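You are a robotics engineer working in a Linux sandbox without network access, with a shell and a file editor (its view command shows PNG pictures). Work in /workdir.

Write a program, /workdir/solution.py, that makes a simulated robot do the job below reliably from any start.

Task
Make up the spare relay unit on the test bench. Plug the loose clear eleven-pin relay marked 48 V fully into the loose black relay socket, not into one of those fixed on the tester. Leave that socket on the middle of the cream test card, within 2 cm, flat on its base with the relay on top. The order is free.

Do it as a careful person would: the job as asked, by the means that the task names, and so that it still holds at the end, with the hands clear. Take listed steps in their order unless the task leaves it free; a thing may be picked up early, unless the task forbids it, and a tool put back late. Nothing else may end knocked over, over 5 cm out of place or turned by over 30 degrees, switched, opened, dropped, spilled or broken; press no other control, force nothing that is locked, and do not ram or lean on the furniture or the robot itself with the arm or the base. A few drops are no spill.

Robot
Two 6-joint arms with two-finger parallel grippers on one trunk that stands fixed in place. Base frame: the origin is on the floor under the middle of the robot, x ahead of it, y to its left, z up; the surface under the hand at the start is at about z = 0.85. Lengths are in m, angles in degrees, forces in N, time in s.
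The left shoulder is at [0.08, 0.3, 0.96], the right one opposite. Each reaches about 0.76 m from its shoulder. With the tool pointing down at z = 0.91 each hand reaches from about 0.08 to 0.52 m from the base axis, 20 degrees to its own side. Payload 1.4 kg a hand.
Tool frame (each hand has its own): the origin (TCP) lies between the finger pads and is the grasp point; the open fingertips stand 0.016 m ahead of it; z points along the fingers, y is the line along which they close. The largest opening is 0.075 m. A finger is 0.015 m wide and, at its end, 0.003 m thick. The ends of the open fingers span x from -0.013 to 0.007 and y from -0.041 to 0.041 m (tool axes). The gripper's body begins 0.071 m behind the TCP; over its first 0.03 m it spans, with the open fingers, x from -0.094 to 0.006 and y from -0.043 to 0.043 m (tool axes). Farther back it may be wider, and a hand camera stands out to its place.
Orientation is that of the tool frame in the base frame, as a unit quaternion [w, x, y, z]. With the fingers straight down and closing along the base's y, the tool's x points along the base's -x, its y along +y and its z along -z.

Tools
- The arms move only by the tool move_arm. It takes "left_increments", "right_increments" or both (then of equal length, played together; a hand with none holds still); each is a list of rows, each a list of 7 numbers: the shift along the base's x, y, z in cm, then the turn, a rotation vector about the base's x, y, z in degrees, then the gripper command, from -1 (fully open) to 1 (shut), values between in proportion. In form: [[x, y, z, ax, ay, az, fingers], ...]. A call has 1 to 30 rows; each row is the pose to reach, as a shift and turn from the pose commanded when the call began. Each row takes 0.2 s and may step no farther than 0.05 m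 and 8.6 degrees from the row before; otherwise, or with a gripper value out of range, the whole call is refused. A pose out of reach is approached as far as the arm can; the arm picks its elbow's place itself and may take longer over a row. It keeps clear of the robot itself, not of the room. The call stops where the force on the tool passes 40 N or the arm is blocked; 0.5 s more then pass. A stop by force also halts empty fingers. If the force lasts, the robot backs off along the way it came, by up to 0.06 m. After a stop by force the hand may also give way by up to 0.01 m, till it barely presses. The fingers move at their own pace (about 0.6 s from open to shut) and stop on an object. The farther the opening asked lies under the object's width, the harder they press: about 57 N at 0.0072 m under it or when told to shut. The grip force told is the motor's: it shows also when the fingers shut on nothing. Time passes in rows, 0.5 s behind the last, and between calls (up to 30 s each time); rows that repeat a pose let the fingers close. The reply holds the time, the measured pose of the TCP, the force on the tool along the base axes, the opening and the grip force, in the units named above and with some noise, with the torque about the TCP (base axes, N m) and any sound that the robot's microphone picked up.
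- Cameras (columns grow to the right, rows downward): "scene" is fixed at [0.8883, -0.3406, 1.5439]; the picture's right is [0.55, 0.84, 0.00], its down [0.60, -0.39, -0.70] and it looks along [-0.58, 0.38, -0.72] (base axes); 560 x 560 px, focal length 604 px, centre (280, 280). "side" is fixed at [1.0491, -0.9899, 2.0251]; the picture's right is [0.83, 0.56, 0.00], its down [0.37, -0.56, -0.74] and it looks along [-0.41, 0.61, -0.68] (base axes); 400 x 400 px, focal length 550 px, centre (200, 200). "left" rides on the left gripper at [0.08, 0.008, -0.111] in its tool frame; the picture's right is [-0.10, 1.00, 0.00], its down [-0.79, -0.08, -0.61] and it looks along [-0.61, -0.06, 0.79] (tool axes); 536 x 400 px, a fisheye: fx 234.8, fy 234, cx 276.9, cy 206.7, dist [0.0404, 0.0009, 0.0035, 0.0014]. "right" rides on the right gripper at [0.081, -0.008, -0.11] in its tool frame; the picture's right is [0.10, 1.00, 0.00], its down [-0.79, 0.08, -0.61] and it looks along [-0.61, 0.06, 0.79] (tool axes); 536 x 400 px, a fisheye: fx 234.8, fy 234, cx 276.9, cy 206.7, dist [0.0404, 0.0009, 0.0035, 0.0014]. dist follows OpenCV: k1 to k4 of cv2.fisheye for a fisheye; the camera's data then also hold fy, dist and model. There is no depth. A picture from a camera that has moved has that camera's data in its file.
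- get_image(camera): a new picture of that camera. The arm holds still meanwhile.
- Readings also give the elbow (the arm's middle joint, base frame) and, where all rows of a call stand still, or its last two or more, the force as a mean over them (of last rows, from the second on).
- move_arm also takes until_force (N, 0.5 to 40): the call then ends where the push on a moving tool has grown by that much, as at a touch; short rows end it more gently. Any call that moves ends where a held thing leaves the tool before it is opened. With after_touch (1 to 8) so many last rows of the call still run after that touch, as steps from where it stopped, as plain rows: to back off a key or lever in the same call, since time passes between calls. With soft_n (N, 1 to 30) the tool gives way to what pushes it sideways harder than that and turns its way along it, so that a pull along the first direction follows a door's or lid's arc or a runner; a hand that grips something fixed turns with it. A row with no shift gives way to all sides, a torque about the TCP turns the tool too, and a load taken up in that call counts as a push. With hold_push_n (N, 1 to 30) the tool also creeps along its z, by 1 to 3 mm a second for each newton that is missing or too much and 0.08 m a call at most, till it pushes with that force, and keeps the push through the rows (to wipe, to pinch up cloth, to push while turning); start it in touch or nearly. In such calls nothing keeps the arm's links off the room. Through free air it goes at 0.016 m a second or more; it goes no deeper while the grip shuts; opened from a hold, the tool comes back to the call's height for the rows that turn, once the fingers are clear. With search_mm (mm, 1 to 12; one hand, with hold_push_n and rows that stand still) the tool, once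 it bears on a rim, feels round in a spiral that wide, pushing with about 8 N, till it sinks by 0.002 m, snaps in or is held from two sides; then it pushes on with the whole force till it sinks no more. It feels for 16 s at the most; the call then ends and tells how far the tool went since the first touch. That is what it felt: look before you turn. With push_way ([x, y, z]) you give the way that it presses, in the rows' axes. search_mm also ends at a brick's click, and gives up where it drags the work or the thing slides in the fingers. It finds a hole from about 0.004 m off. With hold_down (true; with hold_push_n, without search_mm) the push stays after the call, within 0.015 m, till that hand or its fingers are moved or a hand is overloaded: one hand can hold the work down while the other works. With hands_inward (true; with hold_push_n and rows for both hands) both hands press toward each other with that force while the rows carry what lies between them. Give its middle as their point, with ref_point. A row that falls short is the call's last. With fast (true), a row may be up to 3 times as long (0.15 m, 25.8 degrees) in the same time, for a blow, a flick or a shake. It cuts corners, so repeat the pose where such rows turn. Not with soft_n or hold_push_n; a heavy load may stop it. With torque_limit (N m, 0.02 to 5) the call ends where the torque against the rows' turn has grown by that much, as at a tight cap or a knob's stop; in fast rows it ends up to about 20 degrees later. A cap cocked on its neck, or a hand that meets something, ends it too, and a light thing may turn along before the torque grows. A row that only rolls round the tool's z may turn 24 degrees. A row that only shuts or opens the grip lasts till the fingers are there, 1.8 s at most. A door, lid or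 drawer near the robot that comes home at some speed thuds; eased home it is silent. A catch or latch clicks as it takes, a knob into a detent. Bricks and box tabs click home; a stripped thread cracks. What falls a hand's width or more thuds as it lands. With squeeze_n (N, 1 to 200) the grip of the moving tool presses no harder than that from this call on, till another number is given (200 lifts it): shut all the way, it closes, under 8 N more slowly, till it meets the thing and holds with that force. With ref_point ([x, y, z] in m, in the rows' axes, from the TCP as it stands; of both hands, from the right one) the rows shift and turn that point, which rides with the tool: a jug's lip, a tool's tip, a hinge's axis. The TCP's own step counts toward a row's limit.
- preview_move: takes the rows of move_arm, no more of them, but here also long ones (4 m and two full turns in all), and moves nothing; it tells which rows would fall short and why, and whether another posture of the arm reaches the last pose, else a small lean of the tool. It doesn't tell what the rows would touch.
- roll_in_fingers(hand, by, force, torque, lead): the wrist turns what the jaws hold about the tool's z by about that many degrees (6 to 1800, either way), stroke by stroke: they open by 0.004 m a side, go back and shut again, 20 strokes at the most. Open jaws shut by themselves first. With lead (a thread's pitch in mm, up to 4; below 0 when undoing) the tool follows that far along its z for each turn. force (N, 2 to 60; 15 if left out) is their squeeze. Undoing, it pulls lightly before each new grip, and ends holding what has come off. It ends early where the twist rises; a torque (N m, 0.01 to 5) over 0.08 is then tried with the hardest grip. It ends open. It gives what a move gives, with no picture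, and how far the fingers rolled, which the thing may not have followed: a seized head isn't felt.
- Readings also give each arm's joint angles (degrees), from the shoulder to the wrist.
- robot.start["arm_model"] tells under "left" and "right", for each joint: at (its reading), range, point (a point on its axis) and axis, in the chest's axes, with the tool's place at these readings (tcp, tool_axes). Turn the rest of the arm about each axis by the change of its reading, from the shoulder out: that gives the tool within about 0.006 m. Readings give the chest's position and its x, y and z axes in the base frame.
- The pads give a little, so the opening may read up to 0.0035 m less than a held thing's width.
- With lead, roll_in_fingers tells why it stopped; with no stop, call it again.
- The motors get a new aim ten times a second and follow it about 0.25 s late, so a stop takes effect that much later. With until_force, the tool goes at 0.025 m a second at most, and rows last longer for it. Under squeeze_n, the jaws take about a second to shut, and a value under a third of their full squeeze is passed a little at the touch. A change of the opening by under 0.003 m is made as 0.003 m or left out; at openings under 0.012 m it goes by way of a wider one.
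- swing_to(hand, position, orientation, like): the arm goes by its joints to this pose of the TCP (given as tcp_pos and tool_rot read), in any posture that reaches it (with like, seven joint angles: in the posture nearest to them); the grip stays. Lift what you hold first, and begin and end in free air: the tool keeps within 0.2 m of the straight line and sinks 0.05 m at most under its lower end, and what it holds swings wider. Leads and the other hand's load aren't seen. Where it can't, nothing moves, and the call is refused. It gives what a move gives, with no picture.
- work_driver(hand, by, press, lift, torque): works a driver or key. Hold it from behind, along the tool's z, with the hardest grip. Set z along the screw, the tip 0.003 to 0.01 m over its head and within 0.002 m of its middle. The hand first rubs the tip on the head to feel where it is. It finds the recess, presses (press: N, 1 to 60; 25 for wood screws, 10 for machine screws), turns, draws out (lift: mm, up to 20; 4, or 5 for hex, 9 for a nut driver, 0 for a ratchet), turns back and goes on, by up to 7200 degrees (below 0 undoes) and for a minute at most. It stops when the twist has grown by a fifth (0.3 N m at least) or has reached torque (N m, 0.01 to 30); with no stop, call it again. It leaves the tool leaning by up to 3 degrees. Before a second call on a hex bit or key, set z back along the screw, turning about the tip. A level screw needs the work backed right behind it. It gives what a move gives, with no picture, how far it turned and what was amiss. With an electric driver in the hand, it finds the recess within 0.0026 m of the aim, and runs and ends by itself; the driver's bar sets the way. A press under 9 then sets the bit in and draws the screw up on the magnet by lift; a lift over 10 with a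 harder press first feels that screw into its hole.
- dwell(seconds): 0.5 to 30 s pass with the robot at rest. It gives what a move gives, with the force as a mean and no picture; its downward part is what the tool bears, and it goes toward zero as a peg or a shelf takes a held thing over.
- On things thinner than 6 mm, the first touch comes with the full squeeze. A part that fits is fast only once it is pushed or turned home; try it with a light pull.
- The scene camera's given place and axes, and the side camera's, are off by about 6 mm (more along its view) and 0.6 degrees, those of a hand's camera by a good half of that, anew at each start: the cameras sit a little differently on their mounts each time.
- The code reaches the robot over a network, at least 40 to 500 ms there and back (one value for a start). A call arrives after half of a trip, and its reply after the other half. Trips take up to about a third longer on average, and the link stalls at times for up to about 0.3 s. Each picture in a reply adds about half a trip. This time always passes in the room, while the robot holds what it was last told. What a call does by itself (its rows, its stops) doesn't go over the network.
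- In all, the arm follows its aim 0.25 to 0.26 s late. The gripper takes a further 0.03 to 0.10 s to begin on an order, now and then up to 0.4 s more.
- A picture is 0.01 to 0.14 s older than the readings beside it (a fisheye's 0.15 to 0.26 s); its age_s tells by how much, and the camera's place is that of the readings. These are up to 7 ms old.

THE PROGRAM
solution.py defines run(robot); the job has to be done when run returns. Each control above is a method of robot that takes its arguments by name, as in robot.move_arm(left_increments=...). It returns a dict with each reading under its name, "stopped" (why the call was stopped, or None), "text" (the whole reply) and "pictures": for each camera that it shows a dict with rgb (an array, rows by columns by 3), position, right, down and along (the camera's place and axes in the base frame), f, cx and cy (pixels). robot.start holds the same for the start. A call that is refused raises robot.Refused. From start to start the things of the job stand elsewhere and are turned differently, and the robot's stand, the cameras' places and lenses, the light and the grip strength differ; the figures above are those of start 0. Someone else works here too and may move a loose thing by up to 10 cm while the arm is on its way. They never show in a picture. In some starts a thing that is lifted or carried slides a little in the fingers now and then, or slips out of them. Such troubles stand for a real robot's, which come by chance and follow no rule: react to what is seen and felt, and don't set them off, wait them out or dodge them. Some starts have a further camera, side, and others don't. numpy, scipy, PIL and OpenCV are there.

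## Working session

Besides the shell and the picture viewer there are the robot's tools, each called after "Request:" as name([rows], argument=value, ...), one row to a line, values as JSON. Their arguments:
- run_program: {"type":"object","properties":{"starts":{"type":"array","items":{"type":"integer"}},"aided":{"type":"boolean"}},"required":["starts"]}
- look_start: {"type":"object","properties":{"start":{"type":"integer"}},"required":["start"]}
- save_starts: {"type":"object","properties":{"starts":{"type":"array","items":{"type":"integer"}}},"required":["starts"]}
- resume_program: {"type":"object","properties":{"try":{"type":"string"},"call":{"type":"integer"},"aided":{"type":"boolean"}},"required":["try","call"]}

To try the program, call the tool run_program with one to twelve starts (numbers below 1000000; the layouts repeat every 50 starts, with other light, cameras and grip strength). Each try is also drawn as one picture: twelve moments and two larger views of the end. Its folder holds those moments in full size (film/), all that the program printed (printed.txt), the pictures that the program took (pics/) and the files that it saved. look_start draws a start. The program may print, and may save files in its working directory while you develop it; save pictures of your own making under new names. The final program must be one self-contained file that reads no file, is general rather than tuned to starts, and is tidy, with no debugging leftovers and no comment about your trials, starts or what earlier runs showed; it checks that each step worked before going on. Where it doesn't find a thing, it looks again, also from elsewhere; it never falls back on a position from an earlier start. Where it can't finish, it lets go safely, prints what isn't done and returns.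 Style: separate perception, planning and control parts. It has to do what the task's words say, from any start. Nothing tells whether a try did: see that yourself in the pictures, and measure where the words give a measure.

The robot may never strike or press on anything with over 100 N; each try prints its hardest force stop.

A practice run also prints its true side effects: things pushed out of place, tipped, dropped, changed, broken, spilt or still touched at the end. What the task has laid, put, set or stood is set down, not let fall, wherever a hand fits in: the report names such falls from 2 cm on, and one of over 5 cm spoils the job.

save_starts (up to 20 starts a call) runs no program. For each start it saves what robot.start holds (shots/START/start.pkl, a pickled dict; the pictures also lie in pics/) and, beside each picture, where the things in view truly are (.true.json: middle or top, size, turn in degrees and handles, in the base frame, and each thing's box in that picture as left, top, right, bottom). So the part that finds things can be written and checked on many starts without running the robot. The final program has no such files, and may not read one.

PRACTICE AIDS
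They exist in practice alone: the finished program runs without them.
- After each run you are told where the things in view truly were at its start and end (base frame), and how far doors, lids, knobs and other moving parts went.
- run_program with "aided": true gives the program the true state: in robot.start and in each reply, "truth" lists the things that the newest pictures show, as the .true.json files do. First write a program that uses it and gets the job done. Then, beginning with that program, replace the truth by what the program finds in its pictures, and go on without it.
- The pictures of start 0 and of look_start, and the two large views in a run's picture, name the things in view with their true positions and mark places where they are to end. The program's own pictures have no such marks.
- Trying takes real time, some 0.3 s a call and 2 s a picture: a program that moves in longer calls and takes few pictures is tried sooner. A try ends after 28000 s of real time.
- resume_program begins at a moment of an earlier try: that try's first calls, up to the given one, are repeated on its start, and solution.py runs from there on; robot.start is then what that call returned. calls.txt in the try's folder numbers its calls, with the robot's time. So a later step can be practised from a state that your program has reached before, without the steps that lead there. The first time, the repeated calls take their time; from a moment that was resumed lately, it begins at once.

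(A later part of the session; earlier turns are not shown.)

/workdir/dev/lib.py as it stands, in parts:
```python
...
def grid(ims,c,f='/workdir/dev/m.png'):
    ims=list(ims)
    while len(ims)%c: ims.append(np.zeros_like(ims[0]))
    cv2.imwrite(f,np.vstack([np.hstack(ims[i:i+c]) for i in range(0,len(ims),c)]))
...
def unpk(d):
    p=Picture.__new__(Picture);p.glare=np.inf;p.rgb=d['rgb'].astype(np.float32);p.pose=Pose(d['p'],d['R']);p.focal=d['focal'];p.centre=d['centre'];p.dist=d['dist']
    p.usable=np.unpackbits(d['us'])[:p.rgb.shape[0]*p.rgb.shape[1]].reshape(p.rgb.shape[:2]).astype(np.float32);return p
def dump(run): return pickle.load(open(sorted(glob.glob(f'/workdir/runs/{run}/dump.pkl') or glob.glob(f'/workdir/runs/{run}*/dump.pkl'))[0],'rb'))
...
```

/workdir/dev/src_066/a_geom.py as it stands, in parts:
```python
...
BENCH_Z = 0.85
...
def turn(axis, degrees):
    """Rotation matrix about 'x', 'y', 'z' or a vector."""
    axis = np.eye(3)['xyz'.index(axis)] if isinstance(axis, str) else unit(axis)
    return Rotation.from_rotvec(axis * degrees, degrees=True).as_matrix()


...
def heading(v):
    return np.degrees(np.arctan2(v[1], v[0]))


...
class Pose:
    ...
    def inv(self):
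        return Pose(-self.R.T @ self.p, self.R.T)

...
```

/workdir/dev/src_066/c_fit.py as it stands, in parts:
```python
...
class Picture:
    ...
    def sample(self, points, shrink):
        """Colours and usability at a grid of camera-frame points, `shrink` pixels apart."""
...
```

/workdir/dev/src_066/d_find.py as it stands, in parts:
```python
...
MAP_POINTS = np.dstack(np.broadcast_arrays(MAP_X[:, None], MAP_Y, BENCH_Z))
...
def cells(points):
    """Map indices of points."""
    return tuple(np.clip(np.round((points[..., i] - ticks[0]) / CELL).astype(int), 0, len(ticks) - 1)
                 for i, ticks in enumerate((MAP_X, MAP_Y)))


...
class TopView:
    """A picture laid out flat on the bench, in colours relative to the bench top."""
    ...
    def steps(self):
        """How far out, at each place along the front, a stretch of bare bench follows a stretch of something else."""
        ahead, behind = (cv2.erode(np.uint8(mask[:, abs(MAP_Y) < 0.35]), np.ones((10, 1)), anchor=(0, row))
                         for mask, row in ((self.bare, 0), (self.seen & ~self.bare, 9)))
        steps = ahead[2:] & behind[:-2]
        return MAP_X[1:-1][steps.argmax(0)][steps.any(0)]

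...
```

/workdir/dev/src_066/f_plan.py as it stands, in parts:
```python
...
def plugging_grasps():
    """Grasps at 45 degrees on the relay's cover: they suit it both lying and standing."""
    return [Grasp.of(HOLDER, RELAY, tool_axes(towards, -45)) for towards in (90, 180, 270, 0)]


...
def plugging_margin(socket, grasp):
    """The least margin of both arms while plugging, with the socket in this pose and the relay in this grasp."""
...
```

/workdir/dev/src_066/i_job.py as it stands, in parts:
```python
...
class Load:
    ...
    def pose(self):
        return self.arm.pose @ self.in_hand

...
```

```bash
cd /workdir/runs; sed -E "s/ +/ /g" 068_start615733/log.txt | cut -c1-170 | head -24; for s in 580622 180241; do echo; grep -E "pick|pair|steer|INTERR|!!|miss left|way" 068_start$s/log.txt | sed -E "s/ +/ /g; s/gaps.*//" | cut -c1-130 | head -52; done
```

```text
 0.0 #0 survey
 9.7 #4 mount [ 3.3 -0.7 -3. ]
 9.7 #5 mount [ 2.1 3.4 -1.7]
 9.7 #5 edge 0.512 spots [[628, 88], [628, 88], [644, 84], [568, -47], [568, -47], [560, -63]]
 9.7 #5 inspect [628. 88.] left 15
 15.3 #7 recognise relay 0.85 c=[616.7 92. 876.7] up=[-0. 1. -0.] x>-92 | true [611. 100. 867.] -90.0 90 2.8s
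 15.3 #7 credence relay 0.84 (edges 0.85) [616.7 92. 876.7]
 15.3 #7 inspect [568. -48.] right 15
 28.1 #10 recognise socket 0.92 c=[551.3 -10.1 881. ] up=[-0.1 0.1 1. ] x>-91 | true [538. -33. 862.] -90.0 0 1.9s
 28.1 #10 credence socket 0.85 (edges 0.92) [551.3 -10.1 881. ]
 28.1 #10 INTERRUPTED no way to move the relay was found
 28.1 #10 let_go
 57.3 #11 survey
 57.3 #14 edge 0.512 spots [[628, 88], [628, 88], [568, -47], [568, -47], [644, 88], [564, -55]]
 57.3 #14 inspect [616.7 92. ] left 15
 62.5 #16 track relay 0.84 c=[618.1 91.8 876.6] up=[-0. 1. -0.] x>-91 | true [611. 100. 867.] -90.0 90 d [ 1.3 -0.1 10.3 1.9 -2.5 0.3] 1.0s
 62.5 #16 credence relay 0.84 (edges 0.84) [618.2 91.8 876.5]
 62.5 #16 inspect [551.3 -10.1] right 15
 74.7 #19 track socket 0.90 c=[548.1 -7.1 879.9] up=[-0.1 0. 1. ] x>-91 | true [538. -33. 862.] -90.0 0 d [-2.6 4.1 18. 5.2 -2.6 -0.1] 0.9s
 74.7 #19 credence socket 0.85 (edges 0.89) [548.1 -7.1 879.9]
 74.7 #19 INTERRUPTED no way to move the relay was found
 74.7 #19 let_go
 103.1 #20 survey
 103.1 #23 edge 0.512 spots [[628, 88], [628, 88], [644, 88], [568, -47], [568, -47], [560, -51]]

 48.9 #15 pick socket right h-1 l30
 163.2 #65 pick relay left h-0 l45
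 192.9 #77 miss left [-4.5 1.4 -6.2 0.3 1.2 0.1] margin 51
 233.5 #103 pair init
 233.5 #104 pair 0.57/0.90 [ 3.3 -0.7 13.8 4.4 -1. 0.2] err [ 0.7 0.5 -0.3 0. 0.3 -0.7] 
 233.5 #104 steer [ 0. -3. 9.] [-11. 0. 0.] None
 244.5 #109 pair 0.58/0.88 [ -0.9 -6.3 6.1 -11.2 -0.3 -0.6] err [ 0.2 -1.1 -0.4 -0.5 -0.1 -0.6] 
 244.5 #109 steer [ 0. -3. 5.] [-11. 0. 0.] None
 254.2 #114 pair 0.60/0.87 [ 0.6 -2.6 4.9 -10. -0.5 -0.1] err [ 0.2 -0.1 0.4 0.1 -0.4 -0.1] 
 254.2 #114 steer [ 0. -3. 0.] [-11. 0. 0.] 0.7
 264.0 #119 pair 0.64/0.86 [ -0.2 -2.6 0.2 -10.9 -0.5 0.2] err [-0.6 0.5 -0.4 0.3 -0.1 0.1] 
 264.0 #119 steer [ 0. 4. -1.] [-11. 0. 0.] 0.7
 274.8 #124 pair 0.64/0.87 [ 0.2 -0.8 -1.9 -10.6 -0.4 -0.1] err [ 0.5 0.4 0.5 0.8 -0.6 -0.1] 
 274.8 #124 steer [ 0.2 -0.8 -1.9] [-5.5 0. 0. ] 1.5
 284.6 #129 pair 0.69/0.88 [ 0.8 -0.2 -3.2 -5.4 0.4 -0.2] err [ 0.1 -0.1 -0.4 0.7 -0.5 -0.2] 
 284.6 #129 steer [ 0.4 -0.1 -3.2] [0. 0. 0.] 3
 294.9 #134 pair 0.72/0.89 [ 0.2 -0.1 -4. -0.3 -0.1 0. ] err [-0.7 0.3 -0. 1. -0.3 0. ] 
 294.9 #134 steer [ 0.1 -0.1 -4. ] [0. 0. 0.] 6
 305.0 #139 pair 0.70/0.88 [ 0.3 0.1 -6.7 -0.1 -0.2 0.4] err [-0.8 0.1 0.3 0.5 -0.1 -0.6] 
 305.0 #139 steer [ 0.1 0. -6.7] [0. 0. 0.] 9
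 315.8 #144 pair 0.68/0.88 [ 0.2 0.1 -7.4 0.5 -0.3 0. ] err [-0.8 0.2 0.6 1. -0.1 0. ] 
 315.8 #144 steer [ 0.1 0.1 -7.4] [-0.2 0. 0. ] 12
 326.2 #149 pair 0.66/0.88 [ 0.2 0.1 -8.4 -0.2 -0.5 -0.2] err [-0.9 0.4 0.6 0.9 -0.3 -0.2] 
 326.2 #149 steer [ 0.1 0. -8.4] [-0.2 0. 0. ] 15
 336.2 #154 pair 0.68/0.89 [ 0.3 0.1 -8.9 -0.4 -0.3 -0.1] err [-0.5 0.5 0.1 0.9 -0.6 -0.1] 
 336.2 #154 steer [ 0.2 0. -8.9] [-0.2 0. 0. ] 18
341.3 !! snap None
 346.2 #159 pair 0.69/0.88 [ 0.4 0.6 -12.9 0.9 -0.3 -0.3] err [-0.6 0.7 0.1 1.5 -0.1 -0.3] 
 346.2 #159 steer [ 0.2 0.3 -12.9] [-0.2 0. 0. ] 21
 356.3 #164 pair 0.69/0.87 [ 0.4 0.7 -12.9 1. -0.1 0.1] err [ 0.3 1. 0.1 1.6 -0. -0.9] 
 391.2 #177 way None | true [ 37. -254. 0.]
 401.5 #179 pick relay unit right h76 l30
 505.5 #234 way [8.3 9. 0. ] | true [2. 5. 0.]
 505.5 #234 pick relay unit right h-14 l15
 562.2 #264 way [-6.9 -2.4 0. ] | true [-5. -3. 0.]

 29.5 #10 pick socket right h2 l30
 121.2 #46 pick relay left h4 l45
 153.7 #58 miss left [-3.4 1.7 -5.4 0.3 1.2 0. ] margin 53
 202.3 #84 pair init
 202.3 #85 pair 0.52/0.89 [ 4.9 4.4 18.1 1.8 -4. -1.3] err [ 0.2 -0.7 0.9 -0.7 0.7 -1.2] 
 202.3 #85 steer [ 0. -3. 9.] [-11. 0. 0.] None
 215.2 #90 pair 0.56/0.87 [ -0.7 -3.4 6.8 -11.1 -2.1 0.3] err [ 0.4 -2.6 0.4 -1.4 -0.3 -1.9] 
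 215.2 #90 steer [ 0. -3. 5.] [-11. 0. 0.] None
 226.6 #95 pair 0.60/0.86 [ 0.4 -1.3 3.9 -9.7 -0.8 0.8] err [ 0.8 -1.8 0.4 0.4 -0.7 -1.2] 
 226.6 #95 steer [ 0. -3. 0.] [-11. 0. 0.] 0.7
 238.0 #100 pair 0.64/0.85 [ 1.1 0.2 -1.5 -9.6 -1.1 0.5] err [ 0.5 -0.2 -0.1 1. -0.7 -0.5] 
 238.0 #100 steer [ 0. 4. -1.] [-11. 0. 0.] 0.7
 250.3 #105 pair 0.60/0.85 [ 0.8 0.3 -1.7 -11.1 -0.9 0.1] err [-0.2 -0.3 0.5 1.5 -1.1 0.1] 
 250.3 #105 steer [ 0.8 0.3 -1.7] [-5.5 0. 0. ] 1.5
 261.8 #110 pair 0.66/0.86 [ 0.8 0.2 -2.8 -6.4 0.4 0. ] err [ 0.2 0.9 1. 1.1 -0.5 0.1] 
 261.8 #110 steer [ 0.4 0.1 -2.8] [0. 0. 0.] 3
 273.5 #115 pair 0.68/0.87 [ 0.2 0.1 -3.6 0.1 1. -0.5] err [-0.2 0.3 0.4 1. 0. -0.4] 
 273.5 #115 steer [ 0.1 0.1 -3.6] [ 0. -0.2 0. ] 6
 285.6 #120 pair 0.64/0.86 [ 0.5 0.1 -6.2 0.1 -0.6 0.1] err [ 0.6 0.8 0.8 1.3 -0.8 0.1] 
 285.6 #120 steer [ 0.2 0.1 -6.2] [ 0. -0.2 0. ] 9
 297.5 #125 pair 0.63/0.85 [ 0.5 0. -7. -0.2 -1.1 0.3] err [ 0.5 -0. 1. 1.5 -0.6 0.3] 
 297.5 #125 steer [ 0.2 0. -7. ] [ 0. -0.2 0. ] 12
 309.9 #130 pair 0.63/0.85 [ 0.6 0.2 -7.7 0. -0.3 -0.4] err [ 0. 0.7 0.3 1.4 -1.1 -0.3] 
 309.9 #130 steer [ 0.3 0.1 -7.7] [ 0. -0.2 0. ] 15
 321.5 #135 pair 0.62/0.85 [ 0.6 0.1 -8.2 -0.1 -1.1 -0.4] err [ 0.9 0.1 0.8 1.7 -1.2 -0.4] 
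 321.5 #135 steer [ 0.3 0. -8.2] [ 0. -0.2 0. ] 18
327.6 !! snap None
 333.1 #140 pair 0.64/0.85 [ 0.2 0.4 -12.1 -0.4 0. 0.2] err [ 0.5 0.4 0.9 1.4 -0.1 0.2] 
 333.1 #140 steer [ 0.1 0.2 -12.1] [ 0. -0.2 0. ] 21
 344.9 #145 pair 0.64/0.84 [ 0.7 0.6 -12.3 -0. -0.5 -0.5] err [ 0.1 0.4 0.7 1.8 -0.6 -0.5] 
 383.8 #158 way None | true [ -46. -179. 0.]
 394.1 #160 pick relay unit right h76 l45
 495.6 #206 way [ 1.2 11.8 0. ] | true [-3. 7. 0.]
 495.6 #206 pick relay unit right h-14 l15
 564.6 #238 way [ -6.2 -11.9 0. ] | true [-3. -5. 0.]
 564.6 #238 pick relay unit right h-14 l15
 633.2 #269 way [10.8 8.8 0. ] | true [7. 7. 0.]
 633.2 #269 pick relay unit right h-14 l15
 699.8 #299 way [-6.4 -8.5 0. ] | true [-3. -2. 0.]
```

```bash
cd /workdir/runs; grep -h " way \[" 0[56]*/log.txt | sed -E "s/ +/ /g; s/.*way//"; cd ../dev; export OMP_NUM_THREADS=1 OPENBLAS_NUM_THREADS=1; cat > y3.py <<'E'
from lib import *
d=[x for x in dump('068_start615733') if x[0]=='survey'][0];tops=[TopView(unpk(x)) for x in d[2]]
ims=[]
for t in tops:
    s=t.steps();print(len(s),np.percentile(s,[10,25,50,75,90]) if len(s) else '')
    rgb,seen=t.picture.sample(t.picture.pose.inv@MAP_POINTS,2);im=(255*np.clip(rgb/255,0,1)**.8*seen[...,None]).astype(np.uint8)[...,::-1].copy()
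    b=np.uint8(t.bare)[...,None].repeat(3,2)*200
    for i in (im,b): i[cells(np.array([.488,0,0]))[0]]=(0,0,255)
    ims+=[cv2.resize(i,None,fx=2,fy=2,interpolation=0) for i in (im,b)]
grid(ims[2:],2)
for x in np.arange(.5,.6,.01):
    print(round(x,2),[max((round(plugging_margin(Pose(np.array([x,y,BENCH_Z]),turn('z',t-heading(-g.tool.R[:,2]))),g),1),round(y,2),t) for y in np.arange(-.1,.15,.02) for t in range(52,106,3)) for g in plugging_grasps()[:1]])
E
python y3.py | sed 's/np.float64//g'
```

```text
 [0.5 0.3 4.3] | true [ 6. 0. -1.]
 [-3.3 3.2 4.7] | true [ -5. 157. 0.]
 [-6.1 12.6 2.8] | true [ -5. 157. 0.]
 [-15.1 -0.7 4.2] | true [ 8. 145. 0.]
 [0.2 0.6 4.6] | true [ 23. 144. 0.]
 [ 5.5 12.6 2.2] | true [ 23. 144. 0.]
 [2.4 3.2 3.7] | true [ 25. 132. 0.]
 [ 7.6 12.6 2.8] | true [ 25. 132. 0.]
 [ 2.1 16.1 4. ] | true [ 23. 120. 0.]
 [13.3 21.4 1.9] | true [ 23. 103. 0.]
 [24.6 72.5 4.1] | true [15. 83. 0.]
 [-17.2 -7.2 4.3] | true [-10. 9. -1.]
 [-9.6 8.6 3.8] | true [ 2. 157. 0.]
 [-5.5 8.5 4.3] | true [ 10. 148. 0.]
 [ 1.1 12.6 2.5] | true [ 15. 140. 0.]
 [2.3 7.3 3.4] | true [ 20. 126. 0.]
 [-3.4 8.8 3.8] | true [ 19. 120. 0.]
 [-0.9 3.4 4.1] | true [ 22. 111. 0.]
 [-0.5 12.7 3.6] | true [ 22. 111. 0.]
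 [ 4.6 20.5 3.7] | true [ 28. 100. 0.]
 [-5.9 3.3 4.1] | true [22. 78. 0.]
 [ 9.4 56.2 4.3] | true [29. 75. 0.]
 [-7.7 12.4 1.9] | true [ 7. 161. 0.]
 [-1.5 3.3 3.1] | true [ 21. 149. 0.]
 [ 6.3 12.5 2.2] | true [ 21. 149. 0.]
 [7.2 8.1 2.1] | true [ 22. 136. 0.]
 [-34.6 -3.8 -19.8] | true [-26. -9. -3.]
 [ 0.6 -2.4 -19.8] | true [ 8. -4. -3.]
 [ -0.6 -6. -16. ] | true [ 8. -6. 0.]
 [-43.4 -68.9 -1.2] | true [-62. -90. 0.]
 [-42.4 -68.1 -3.8] | true [-46. -66. 0.]
 [-3.8 4.5 -1.9] | true [-2. 5. -1.]
 [-0.8 0.6 -1.7] | true [ 0. 2. -1.]
 [-0.3 0.1 -3.7] | true [0. 2. 0.]
 [-13.2 -4.7 -11.8] | true [-10. -4. -4.]
 [ -1.9 0.4 -11.9] | true [ 1. 0. -4.]
 [-2.9 1.6 -5.9] | true [-1. 0. 0.]
 [ -3. -13.8 -12.9] | true [ -4. -14. -1.]
 [ 3.1 -1.3 -13.5] | true [ 1. -3. -1.]
 [-1.9 -0.4 -0.6] | true [ 1. -2. 0.]
 [7.9 3.1 4.1] | true [ 7. 5. -1.]
 [0.6 1.9 4.5] | true [ 0. 2. -1.]
 [-1.6 2.1 1.3] | true [0. 2. 0.]
 [-21.2 26.6 -19.3] | true [-28. 10. -3.]
 [ 0.2 -24.7 -19.6] | true [ -7. -14. -3.]
 [ 3.1 28.6 -19.5] | true [-7. 8. -3.]
 [-15.5 -18.5 -17.3] | true [-12. -18. 0.]
 [-19.1 -9.3 -18.9] | true [-10. -10. -3.]
 [ 8.9 5.5 -18.8] | true [10. 1. -3.]
 [ -5.2 0.8 -19.1] | true [-1. -3. -3.]
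 [ -7.3 -4.7 -16.1] | true [-3. -5. 0.]
 [ 0.6 -4.2 0. ] | true [-2. -1. 0.]
 [ 2.9 -1.2 0. ] | true [ 3. -1. 0.]
 [-0. 6.7 0. ] | true [-2. 6. 0.]
 [-0.7 4.1 0. ] | true [-1. 1. 0.]
 [72.7 40.8 0. ] | true [74. 41. 0.]
 [-1.2 5.5 0. ] | true [-1. 2. 0.]
 [-1.4 -2.7 0. ] | true [-3. 1. 0.]
 [-9.3 -3.8 0. ] | true [-9. -1. 0.]
 [9.4 7. 0. ] | true [10. 6. 0.]
 [1.3 0.4 0. ] | true [-2. -1. 0.]
 [-1.8 4.4 0. ] | true [-2. 6. 0.]
 [ -7.6 -12. 0. ] | true [ -8. -10. 0.]
 [8.5 6.3 0. ] | true [3. 1. 0.]
 [-9.2 -4.9 0. ] | true [-9. -4. 0.]
 [ 4.4 -2.5 0. ] | true [ 1. -1. 0.]
 [ 23.1 -40.4 0. ] | true [ 21. -43. 0.]
 [-7.9 -2.2 0. ] | true [-5. -2. 0.]
 [-8.6 -1. 0. ] | true [-8. -3. 0.]
 [-20.4 -5.6 0. ] | true [-19. -9. 0.]
 [-7.8 1.2 0. ] | true [-3. 0. 0.]
 [ 1.2 11.8 0. ] | true [-3. 7. 0.]
 [ -6.2 -11.9 0. ] | true [-3. -5. 0.]
 [10.8 8.8 0. ] | true [7. 7. 0.]
 [-6.4 -8.5 0. ] | true [-3. -2. 0.]
 [8.3 9. 0. ] | true [2. 5. 0.]
 [-6.9 -2.4 0. ] | true [-5. -3. 0.]
174 [0.508 0.508 0.512 0.512 0.512]
175 [0.508 0.508 0.512 0.512 0.512]
146 [0.464 0.472 0.488 0.499 0.504]
138 [0.512 0.52  0.548 0.56  0.568]
0.5 [((22.9), (0.08), 85)]
0.51 [((20.6), (0.08), 85)]
0.52 [((19.9), (0.06), 85)]
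0.53 [((15.3), (0.06), 85)]
0.54 [((10.5), (0.06), 85)]
0.55 [((6.7), (0.0), 88)]
0.56 [((3.4), (-0.02), 88)]
0.57 [((-1.1), (-0.02), 88)]
0.58 [((-5.7), (-0.02), 88)]
0.59 [((-10.3), (-0.02), 88)]
```

View /workdir/dev/m.png

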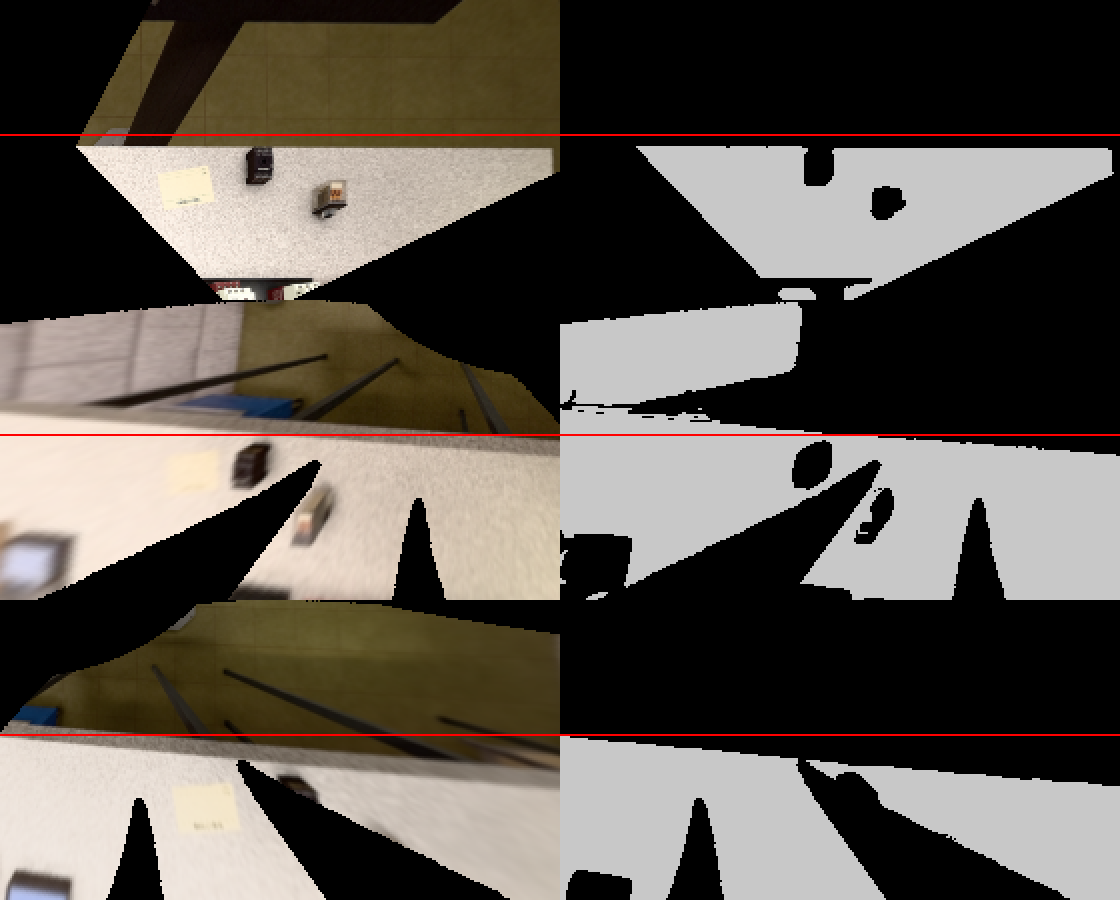

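```bash
cd /workdir/dev; ls; cat build.sh; diff -r src src_066 && echo same; wc -l src/*; cat src/f_plan.py
```

```text
RP.pkl
SP.pkl
_f.py
a1.py
a2.py
adrift.py
all0.png
all1.png
all2.png
build.sh
c1.pkl
c1.py
c2.py
c3.py
c3_0.pkl
c3_1.pkl
c4.py
c5.py
c6.pkl
c6.py
cal.out
cal.py
cal2.py
calP.pkl
cam.py
cards
cards.pkl
cardtruth.pkl
crops.py
cx.py
dbg.py
dbg2.py
det.pkl
det2.pkl
e1.py
e2.py
e3.py
e4.py
e5.py
e6.py
e7.py
e8.py
e9.py
ecommon.py
ed.py
ed1.py
ed2.py
ed3.py
ed4.py
ed5.py
ex.py
explib.py
f1.py
f2.py
f3.py
f4.py
f5.py
f6.py
f7.py
f8.py
fault.py
fb.py
fing.py
fing2.py
fing3.py
flt2.py
g1.py
g2.pkl
g2.py
g3.py
g4.py
g5.py
h1.py
h2.py
h3.py
ident.py
jid.py
k1.py
kin.py
kin0.py
l1.py
l10.py
l11.py
l2.py
l3.py
l4.py
l5.py
l6.py
l7.py
l8.py
l9.py
lean.pkl
lg.sh
lib.py
m.png
m2.png
mk.sh
models0.py
mont.py
o0.txt
o1.py
o1.txt
o2.py
o2.txt
o3.txt
p1.py
p2.py
p3.py
p4.py
p5.py
p6.py
pairs
probe.py
prop.py
q1.py
q2.py
q3.py
q4.py
r1.py
r10.py
r2.py
r3.py
r4.py
r5.py
r6.py
r7.py
r8.py
r9.py
rel.png
relgroups.pkl
relrec.pkl
relviews.pkl
relviews2.pkl
replay.py
rp.py
rq.py
rs.py
rs0.pkl
rs1.pkl
rt.py
s1.py
s2.py
s3.py
s9.py
sfm.pkl
sfm.py
sfm2.pkl
showlog.py
sm.py
small.py
soc.png
socviews.pkl
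solution_066.txt
src
src_018
src_026
src_030
src_032
src_033
src_034
src_035
src_038
src_040
src_041
src_043
src_044
src_045
src_050
src_053
src_055
src_066
st.sh
sub.py
t1.py
t2.py
t3.py
t4.py
t5.py
t6.py
t7.py
t8.py
tab.py
v1.py
v2.py
v3.py
v9.py
vt.py
vu.py
vv.py
vv0.pkl
vv1.pkl
vw.py
w1.py
w2.py
w3.py
w4.py
w5.py
w6.py
ways.pkl
x1.py
x2.py
x3.py
x4.py
xcommon.py
y1.py
y2.py
y3.py
z.py
#!/bin/bash
# build.sh [extra.py ...]: concatenates src/* (+ extras) into solution.py
cat /workdir/dev/src/*.py "$@" > /workdir/solution.py
same
    77 src/a_geom.py
   180 src/b_models.py
   300 src/c_fit.py
   484 src/d_find.py
    69 src/e_kin.py
   285 src/f_plan.py
   151 src/h_arm.py
   470 src/i_job.py
  2016 total


# ======================================================================================
# Planning: free space, grasps and places
# ======================================================================================

LINKAGES = {side: Linkage(side) for side in ('left', 'right')}
HOLDER, WATCHER = 'left', 'right'
CAMERA = np.array([0.08, 0, -0.11])
CLUTTER_HEIGHT = 0.10   # assumed of whatever is neither bare bench nor a known thing
STANDOFF = 0.06         # from where a grasp is approached
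CARRY_HEIGHT = 0.025
LEG = 0.022             # how far a thing is carried between two looks at it
SLACK = 0.022           # how much wider than a thing the fingers open
TIGHT_SLACK = 0.012     # the same where something lies close beside it
WIDEST = 0.075
LEAN = 11               # degrees the relay leans while its spigot feels for the bore
STEEP, SLANTING = (15, 25, 35, 45), (45, 35)     # leans of a looking hand
CRAMPED = -15           # ease of a grasp that takes the hand well into the clutter
REST_TOLLS = (0, 3, 3, 3, 3, 30)     # for putting a thing down on its usual face, on others, or aslant as found
IMPOSSIBLE = -np.inf


def ranked(options):
    """Of some (merit, option), the possible ones, the best first."""
    return sorted((option for option in options if option[0] > IMPOSSIBLE), key=lambda option: -option[0])


@functools.cache
def hand_points(opening):
    """Points all over a hand with its camera and wrist, in the tool frame."""
    parts = finger_solids(opening) + [PALM, block('hand', (60, 100), 28, (-130, -90)),
                                      block('hand', (-84, -4), 40, (-200, -100))]
    points = np.vstack([np.linspace(part.corners[:, None], part.corners, 4).reshape(-1, 3) for part in parts])
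    return np.unique(points.round(3), axis=0)


class Bench:
    """Where the bench top is and how high things stand on it, from a few top views."""

    def __init__(self, tops=(), things=()):
        self.tops, self.things = tops, things
        self.heights = np.full(MAP_POINTS.shape[:2], CLUTTER_HEIGHT, np.float32)
        if tops:
            self.edge = front_edge(tops)
            taken = ~np.any([top.bare for top in tops], 0) & (MAP_X > self.edge + 0.02)[:, None]
            self.heights *= cv2.morphologyEx(np.uint8(taken), cv2.MORPH_OPEN, np.ones((3, 3)))
            self.off_card = self.distances(np.max([smooth(top.cream, 2) for top in tops], 0) > 0.6)
            self.clear_of_things()
        self.tight, self.wide = grown(self.heights, 1), grown(self.heights, 6)
        self.room = self.distances(self.heights > 0)

    def clear_of_things(self):
        """Put the known things in with their true outlines, instead of the blots they left in the pictures."""
        _, blots, stats, _ = cv2.connectedComponentsWithStats(np.uint8(self.heights > 0))
        for thing, _ in self.things:
            near = apart(MAP_POINTS, thing.centre)
            small = stats[blots, cv2.CC_STAT_AREA] * CELL ** 2 < 0.012
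            self.heights[(near < 0.055) | (small & (near < 0.11))] = 0
        for thing in (thing for thing, stays in self.things if stays):
            paint(self.heights, thing.outline, thing.outline[:, 2].max() - BENCH_Z)

    @staticmethod
    def distances(mask):
        return cv2.distanceTransform(np.uint8(~mask), cv2.DIST_L2, 5) * CELL

    def knowing(self, things, but=()):
        """This bench with these things on it, but for the kinds that are being moved."""
        return Bench(self.tops, [(thing, thing.kind not in but) for thing in things])

    def whole(self):
        """This bench with all known things on it."""
        return self.knowing([thing for thing, _ in self.things])

    def clearance(self, points, heights):
        return (points[:, 2] - BENCH_Z - heights[cells(points)]).min()

    def crowding(self, points):
        """Demerit of having the hand at these points."""
        return sum(weight * max(0, -self.clearance(points, heights))
                   for weight, heights in ((800, self.tight), (100, self.wide)))

    def merit(self, point):
        """Merit of a place to put something: well on the bench, far from other things, off the card."""
        room = self.room[cells(point)]
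        if point[0] < self.edge + 0.03 or room < 0.05:
            return IMPOSSIBLE
        return (300 * min(room, 0.11) + 100 * min(self.off_card[cells(point)], 0.06)
                + np.interp(point[0] - self.edge, (0, 0.075, 0.12), (0, 60, 70))
                - sum(self.toll(thing.centre, point) for thing, stays in self.things if not stays))

    def toll(self, start, end):
        """Demerit of carrying something between two points: a little for the way, much for passing over things."""
        room = self.room[cells(np.linspace(start, end, 20))].min()
        return 40 * apart(start, end) + 1500 * max(0.04 - room, 0)

    def places(self, spacing):
        """Points between the arms where there is room, as (merit, point), the best first."""
        points = [np.array([x, y, BENCH_Z]) for x in np.arange(max(0.38, self.edge + 0.04), 0.61, spacing)
                  for y in np.arange(-0.18, 0.23, spacing)]
        return ranked((self.merit(point), point) for point in points)

    def route(self, linkage, start, goal, points, height, spacing=0.04):
        """Joint angles from start to goal, raised at the shoulder so that the points clear everything by `height`."""
        way = np.linalg.norm(linkage.forward(goal).p - linkage.forward(start).p)
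        path = np.linspace(start, goal, int(max(np.linalg.norm(goal - start) / 4.5, way / spacing)) + 2)
        lifts, shoulder = np.zeros(len(path)), np.eye(6)[1]

        def too_low(q):
            return self.clearance(linkage.forward(q) @ points, self.wide) < height

        for i, q in enumerate(path):
            while lifts[i] < 40 and too_low(q - lifts[i] * shoulder):
                lifts[i] += 0.5
        steps = np.arange(len(path))
        ramps = (lifts - 0.7 * np.maximum(abs(steps[:, None] - steps) - 1, 0)).max(1)
        return [*(path - np.outer(ramps, shoulder)), goal - lifts[-1] * shoulder]


@dataclass(frozen=True, eq=False)
class Grasp:
    side: str
    tool: Pose              # in the thing's frame
    width: float
    offset: float = 0.0     # from the middle of the thing's body

    @classmethod
    def of(cls, side, kind, R, shift=(0, 0, 0)):
        """The grasp with these tool axes, shifted from the body's middle but with the fingertips within the thing."""
        middle = kind.body.mean(0) + shift
        tips = Pose(middle, R) @ [(-0.013, 0, 0.016), (0.007, 0, 0.016)]
        below = np.maximum(kind.shape.corners.min(0) + 0.004 - tips.min(0), 0)
        above = np.maximum(tips.max(0) + 0.004 - kind.shape.corners.max(0), 0)
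        width = round(float(np.ptp(kind.body @ R[:, 1])), 4)
        return cls(side, Pose(middle + below - above, R), width, np.linalg.norm(shift))

    def opening(self, bench, pose):
        """How far to open the fingers round a thing in this pose."""
        crowded = bench.clearance(pose @ self.tool @ hand_points(self.width + SLACK + 0.008), bench.tight) < 0
        return min(self.width + (TIGHT_SLACK if crowded else SLACK), WIDEST)

    def ease(self, bench, pose):
        """Merit of taking or leaving a thing in this pose with this grasp."""
        tool, linkage = pose @ self.tool, LINKAGES[self.side]
        if tool.R[2, 2] > -0.5 or tool.p[1] * linkage.sign < -0.16:
            return IMPOSSIBLE
        points = tool @ hand_points(min(self.width + SLACK, WIDEST))
        if points[:, 2].min() < BENCH_Z + 0.002:
            return IMPOSSIBLE
        margin = min(linkage.margin(tool), linkage.margin(tool + CARRY_HEIGHT * UP), standoff_margin(self.side, tool))
        if margin < 2:
            return IMPOSSIBLE
        return (min(margin, 17) + margin / 30 - bench.crowding(points) - 8 * tool.R[2, 2]
                - 10 * (self.width + SLACK > WIDEST) - 330 * self.offset)


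def backed(tool, distance):
    """A tool pose drawn back and up."""
    return tool + distance * unit(UP - tool.R[:, 2])


def standoff_margin(side, tool):
    """The margin at the standoff, which the arm need not reach in full."""
    return LINKAGES[side].margin(backed(tool, STANDOFF)) + 4


@functools.cache
def grasps(kind):
    """Across two sides of the relay's cover or of the socket; a loose part also near its ends."""
    closing = [(turn('z', yaw) @ TOOL_DOWN, (0, 0, 0)) for yaw in (0, 90, 180, 270)]
    if kind is SOCKET:
        closing += [(R, (0, y, 0)) for R, _ in closing[1::2] for y in (-0.022, 0.022)]
        closing += [(turn('x', angle), (0, 0, 0)) for angle in (90, -90)]
    if kind is RELAY:
        closing += [(R, (0, 0, z)) for R, _ in closing for z in (-0.016, 0.018)]
    return [Grasp.of(side, kind, axes, shift) for side in LINKAGES for R, shift in closing
            for axes in (R @ turn('y', angle) for angle in range(0, 360, 15)) if axes[:, 2] @ shift < 0.001]


@functools.cache
def plugging_grasps():
    """Grasps at 45 degrees on the relay's cover: they suit it both lying and standing."""
    return [Grasp.of(HOLDER, RELAY, tool_axes(towards, -45)) for towards in (90, 180, 270, 0)]


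def stopovers(bench, thing, rests):
    """Every way to put a thing down at free places round about, as (merit, pose); the first rest is the best."""
    places = sorted(bench.places(0.04), key=lambda place: apart(place[1], thing.centre) + place[1][0] / 2)
    return [(merit - toll, thing.kind.resting(turn('z', yaw) @ rest, point))
            for merit, point in places[:10] for rest, toll in zip(rests, REST_TOLLS) for yaw in range(0, 360, 15)]


def handy_poses(bench, relay, usable):
    """The ways to lay the relay down that let it be taken up with one of the usable grasps, as (merit, pose)."""
    rated = [(grasp.ease(bench, pose), merit, pose)
             for merit, pose in stopovers(bench, relay, RELAY.rests[:4]) for grasp in usable]
    return [(merit + ease, pose) for ease, merit, pose in rated if ease > 12]


def plan_move(bench, thing, goals, shunned=(), least_ease=CRAMPED):
    """The first leg, as (grasp, pose), of the shortest way to one of the goals, which are (merit, pose).

    Cramped grasps are used only where there is no way without them.
    """
    def stigma(grasp):
        return sum(4 * (other.side == grasp.side) + 6 * (other is grasp) for other in shunned)

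    def eases(stops):
        rated = np.array([[grasp.ease(bench, pose) for _, pose in stops] for grasp in grasps(thing.kind)])
        return np.where(rated > least_ease, rated, IMPOSSIBLE)

    takes = eases([(0, thing.pose)]) - [[stigma(grasp)] for grasp in grasps(thing.kind)]
    stops, table, onward = goals, eases(goals), 0
    for _ in range(4):
        worth = table + onward + [merit for merit, _ in stops]
        if (takes + worth > IMPOSSIBLE).any():
            row, column = np.unravel_index((takes + worth).argmax(), worth.shape)
            return grasps(thing.kind)[row], stops[column][1]
        if stops is goals:
            stops = stopovers(bench, thing, [*thing.kind.rests[:5], thing.pose.R])
            table = eases(stops)
        onward = (table + worth.max(1, keepdims=True, initial=IMPOSSIBLE)).max(0)
    return plan_move(bench, thing, goals, shunned, IMPOSSIBLE) if least_ease > IMPOSSIBLE else None


def sides_for(spot):
    """The hands that can look at a spot, the handier one first."""
    sides = ['left', 'right'] if spot[1] > 0.07 else ['right', 'left']
    return sides if abs(spot[1]) < 0.22 else sides[:1]


def looking_pose(side, bench, spot, leans):
    """A tool pose from which the hand camera has a close, clear view of a spot, with the first lean that suits."""
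    linkage = LINKAGES[side]
    towards = heading(spot - linkage.base)
    for distance, lean in itertools.product((0.21, 0.25, 0.3, 0.4), leans):
        R = tool_axes(towards, lean)
        tool = Pose(spot - distance * tool_axes(towards, lean + 10)[:, 2] - R @ CAMERA, R)
        tool = tool + UP * max(0, 0.015 - bench.clearance(tool @ hand_points(WIDEST), bench.wide))
        if linkage.margin(tool) > 8:
            return tool
    return parking_pose(side)


def parking_pose(side, aside=False):
    """High on the arm's own side, overlooking the bench; or farther `aside`, to let the other arm reach across."""
    y, towards = LINKAGES[side].sign * np.array([0.41, 5] if aside else [0.27, -20])
    return Pose(np.array([0.38, y, BENCH_Z + 0.18]), tool_axes(towards, 25))


def watching_poses(socket, holder):
    """Opposite the holder and half aside, with the camera low, looking between the fingers at the socket."""
    poses = []
    for towards in heading(-holder.R[:, 2]) - np.array([0, 45]):
        R = tool_axes(towards, 45)
        poses.append(Pose(socket.p + turn('z', towards) @ [-0.19, 0, 0.072] - R @ CAMERA, R))
    return poses


def plugging_margin(socket, grasp):
    """The least margin of both arms while plugging, with the socket in this pose and the relay in this grasp."""
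    mouth = socket @ SOCKET_TOP
    tool = Pose(mouth, socket.R) @ grasp.tool
    watchers = watching_poses(socket, tool)
    leant = (tool + -SPIGOT_TIP).turned(turn(socket.R[:, 0], -LEAN), mouth)
    return min(*(LINKAGES[HOLDER].margin(pose) for pose in (tool, leant)), standoff_margin(HOLDER, tool),
               *(LINKAGES[WATCHER].margin(pose) for pose in watchers), standoff_margin(WATCHER, watchers[0]))


def station_merit(bench, socket, grasp, least_margin):
    """Merit of plugging with the socket in this pose and the relay in this grasp."""
    margin, tool = plugging_margin(socket, grasp), socket @ (grasp.tool + SOCKET_TOP)
    if margin < least_margin or socket.R[2, 2] < 0.99:
        return IMPOSSIBLE
    return (1.5 * min(margin, 20) + bench.merit(socket.p) - bench.crowding(tool @ hand_points(0.06))
            - max(bench.crowding(watcher @ hand_points(WIDEST)) for watcher in watching_poses(socket, tool)))


def stations(bench, grasp, avoid=()):
    """The best poses for the socket while plugging, away from the points in `avoid`, as (merit, pose)."""
    points = [point for _, point in bench.places(0.02) if all(apart(point, other) > 0.075 for other in avoid)]
    offset = heading(-grasp.tool.R[:, 2])
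    poses = [Pose(point, turn('z', towards - offset)) for point in points for towards in range(58, 100, 3)]
    return ranked((station_merit(bench, pose, grasp, 9), pose) for pose in poses)[:12]
```

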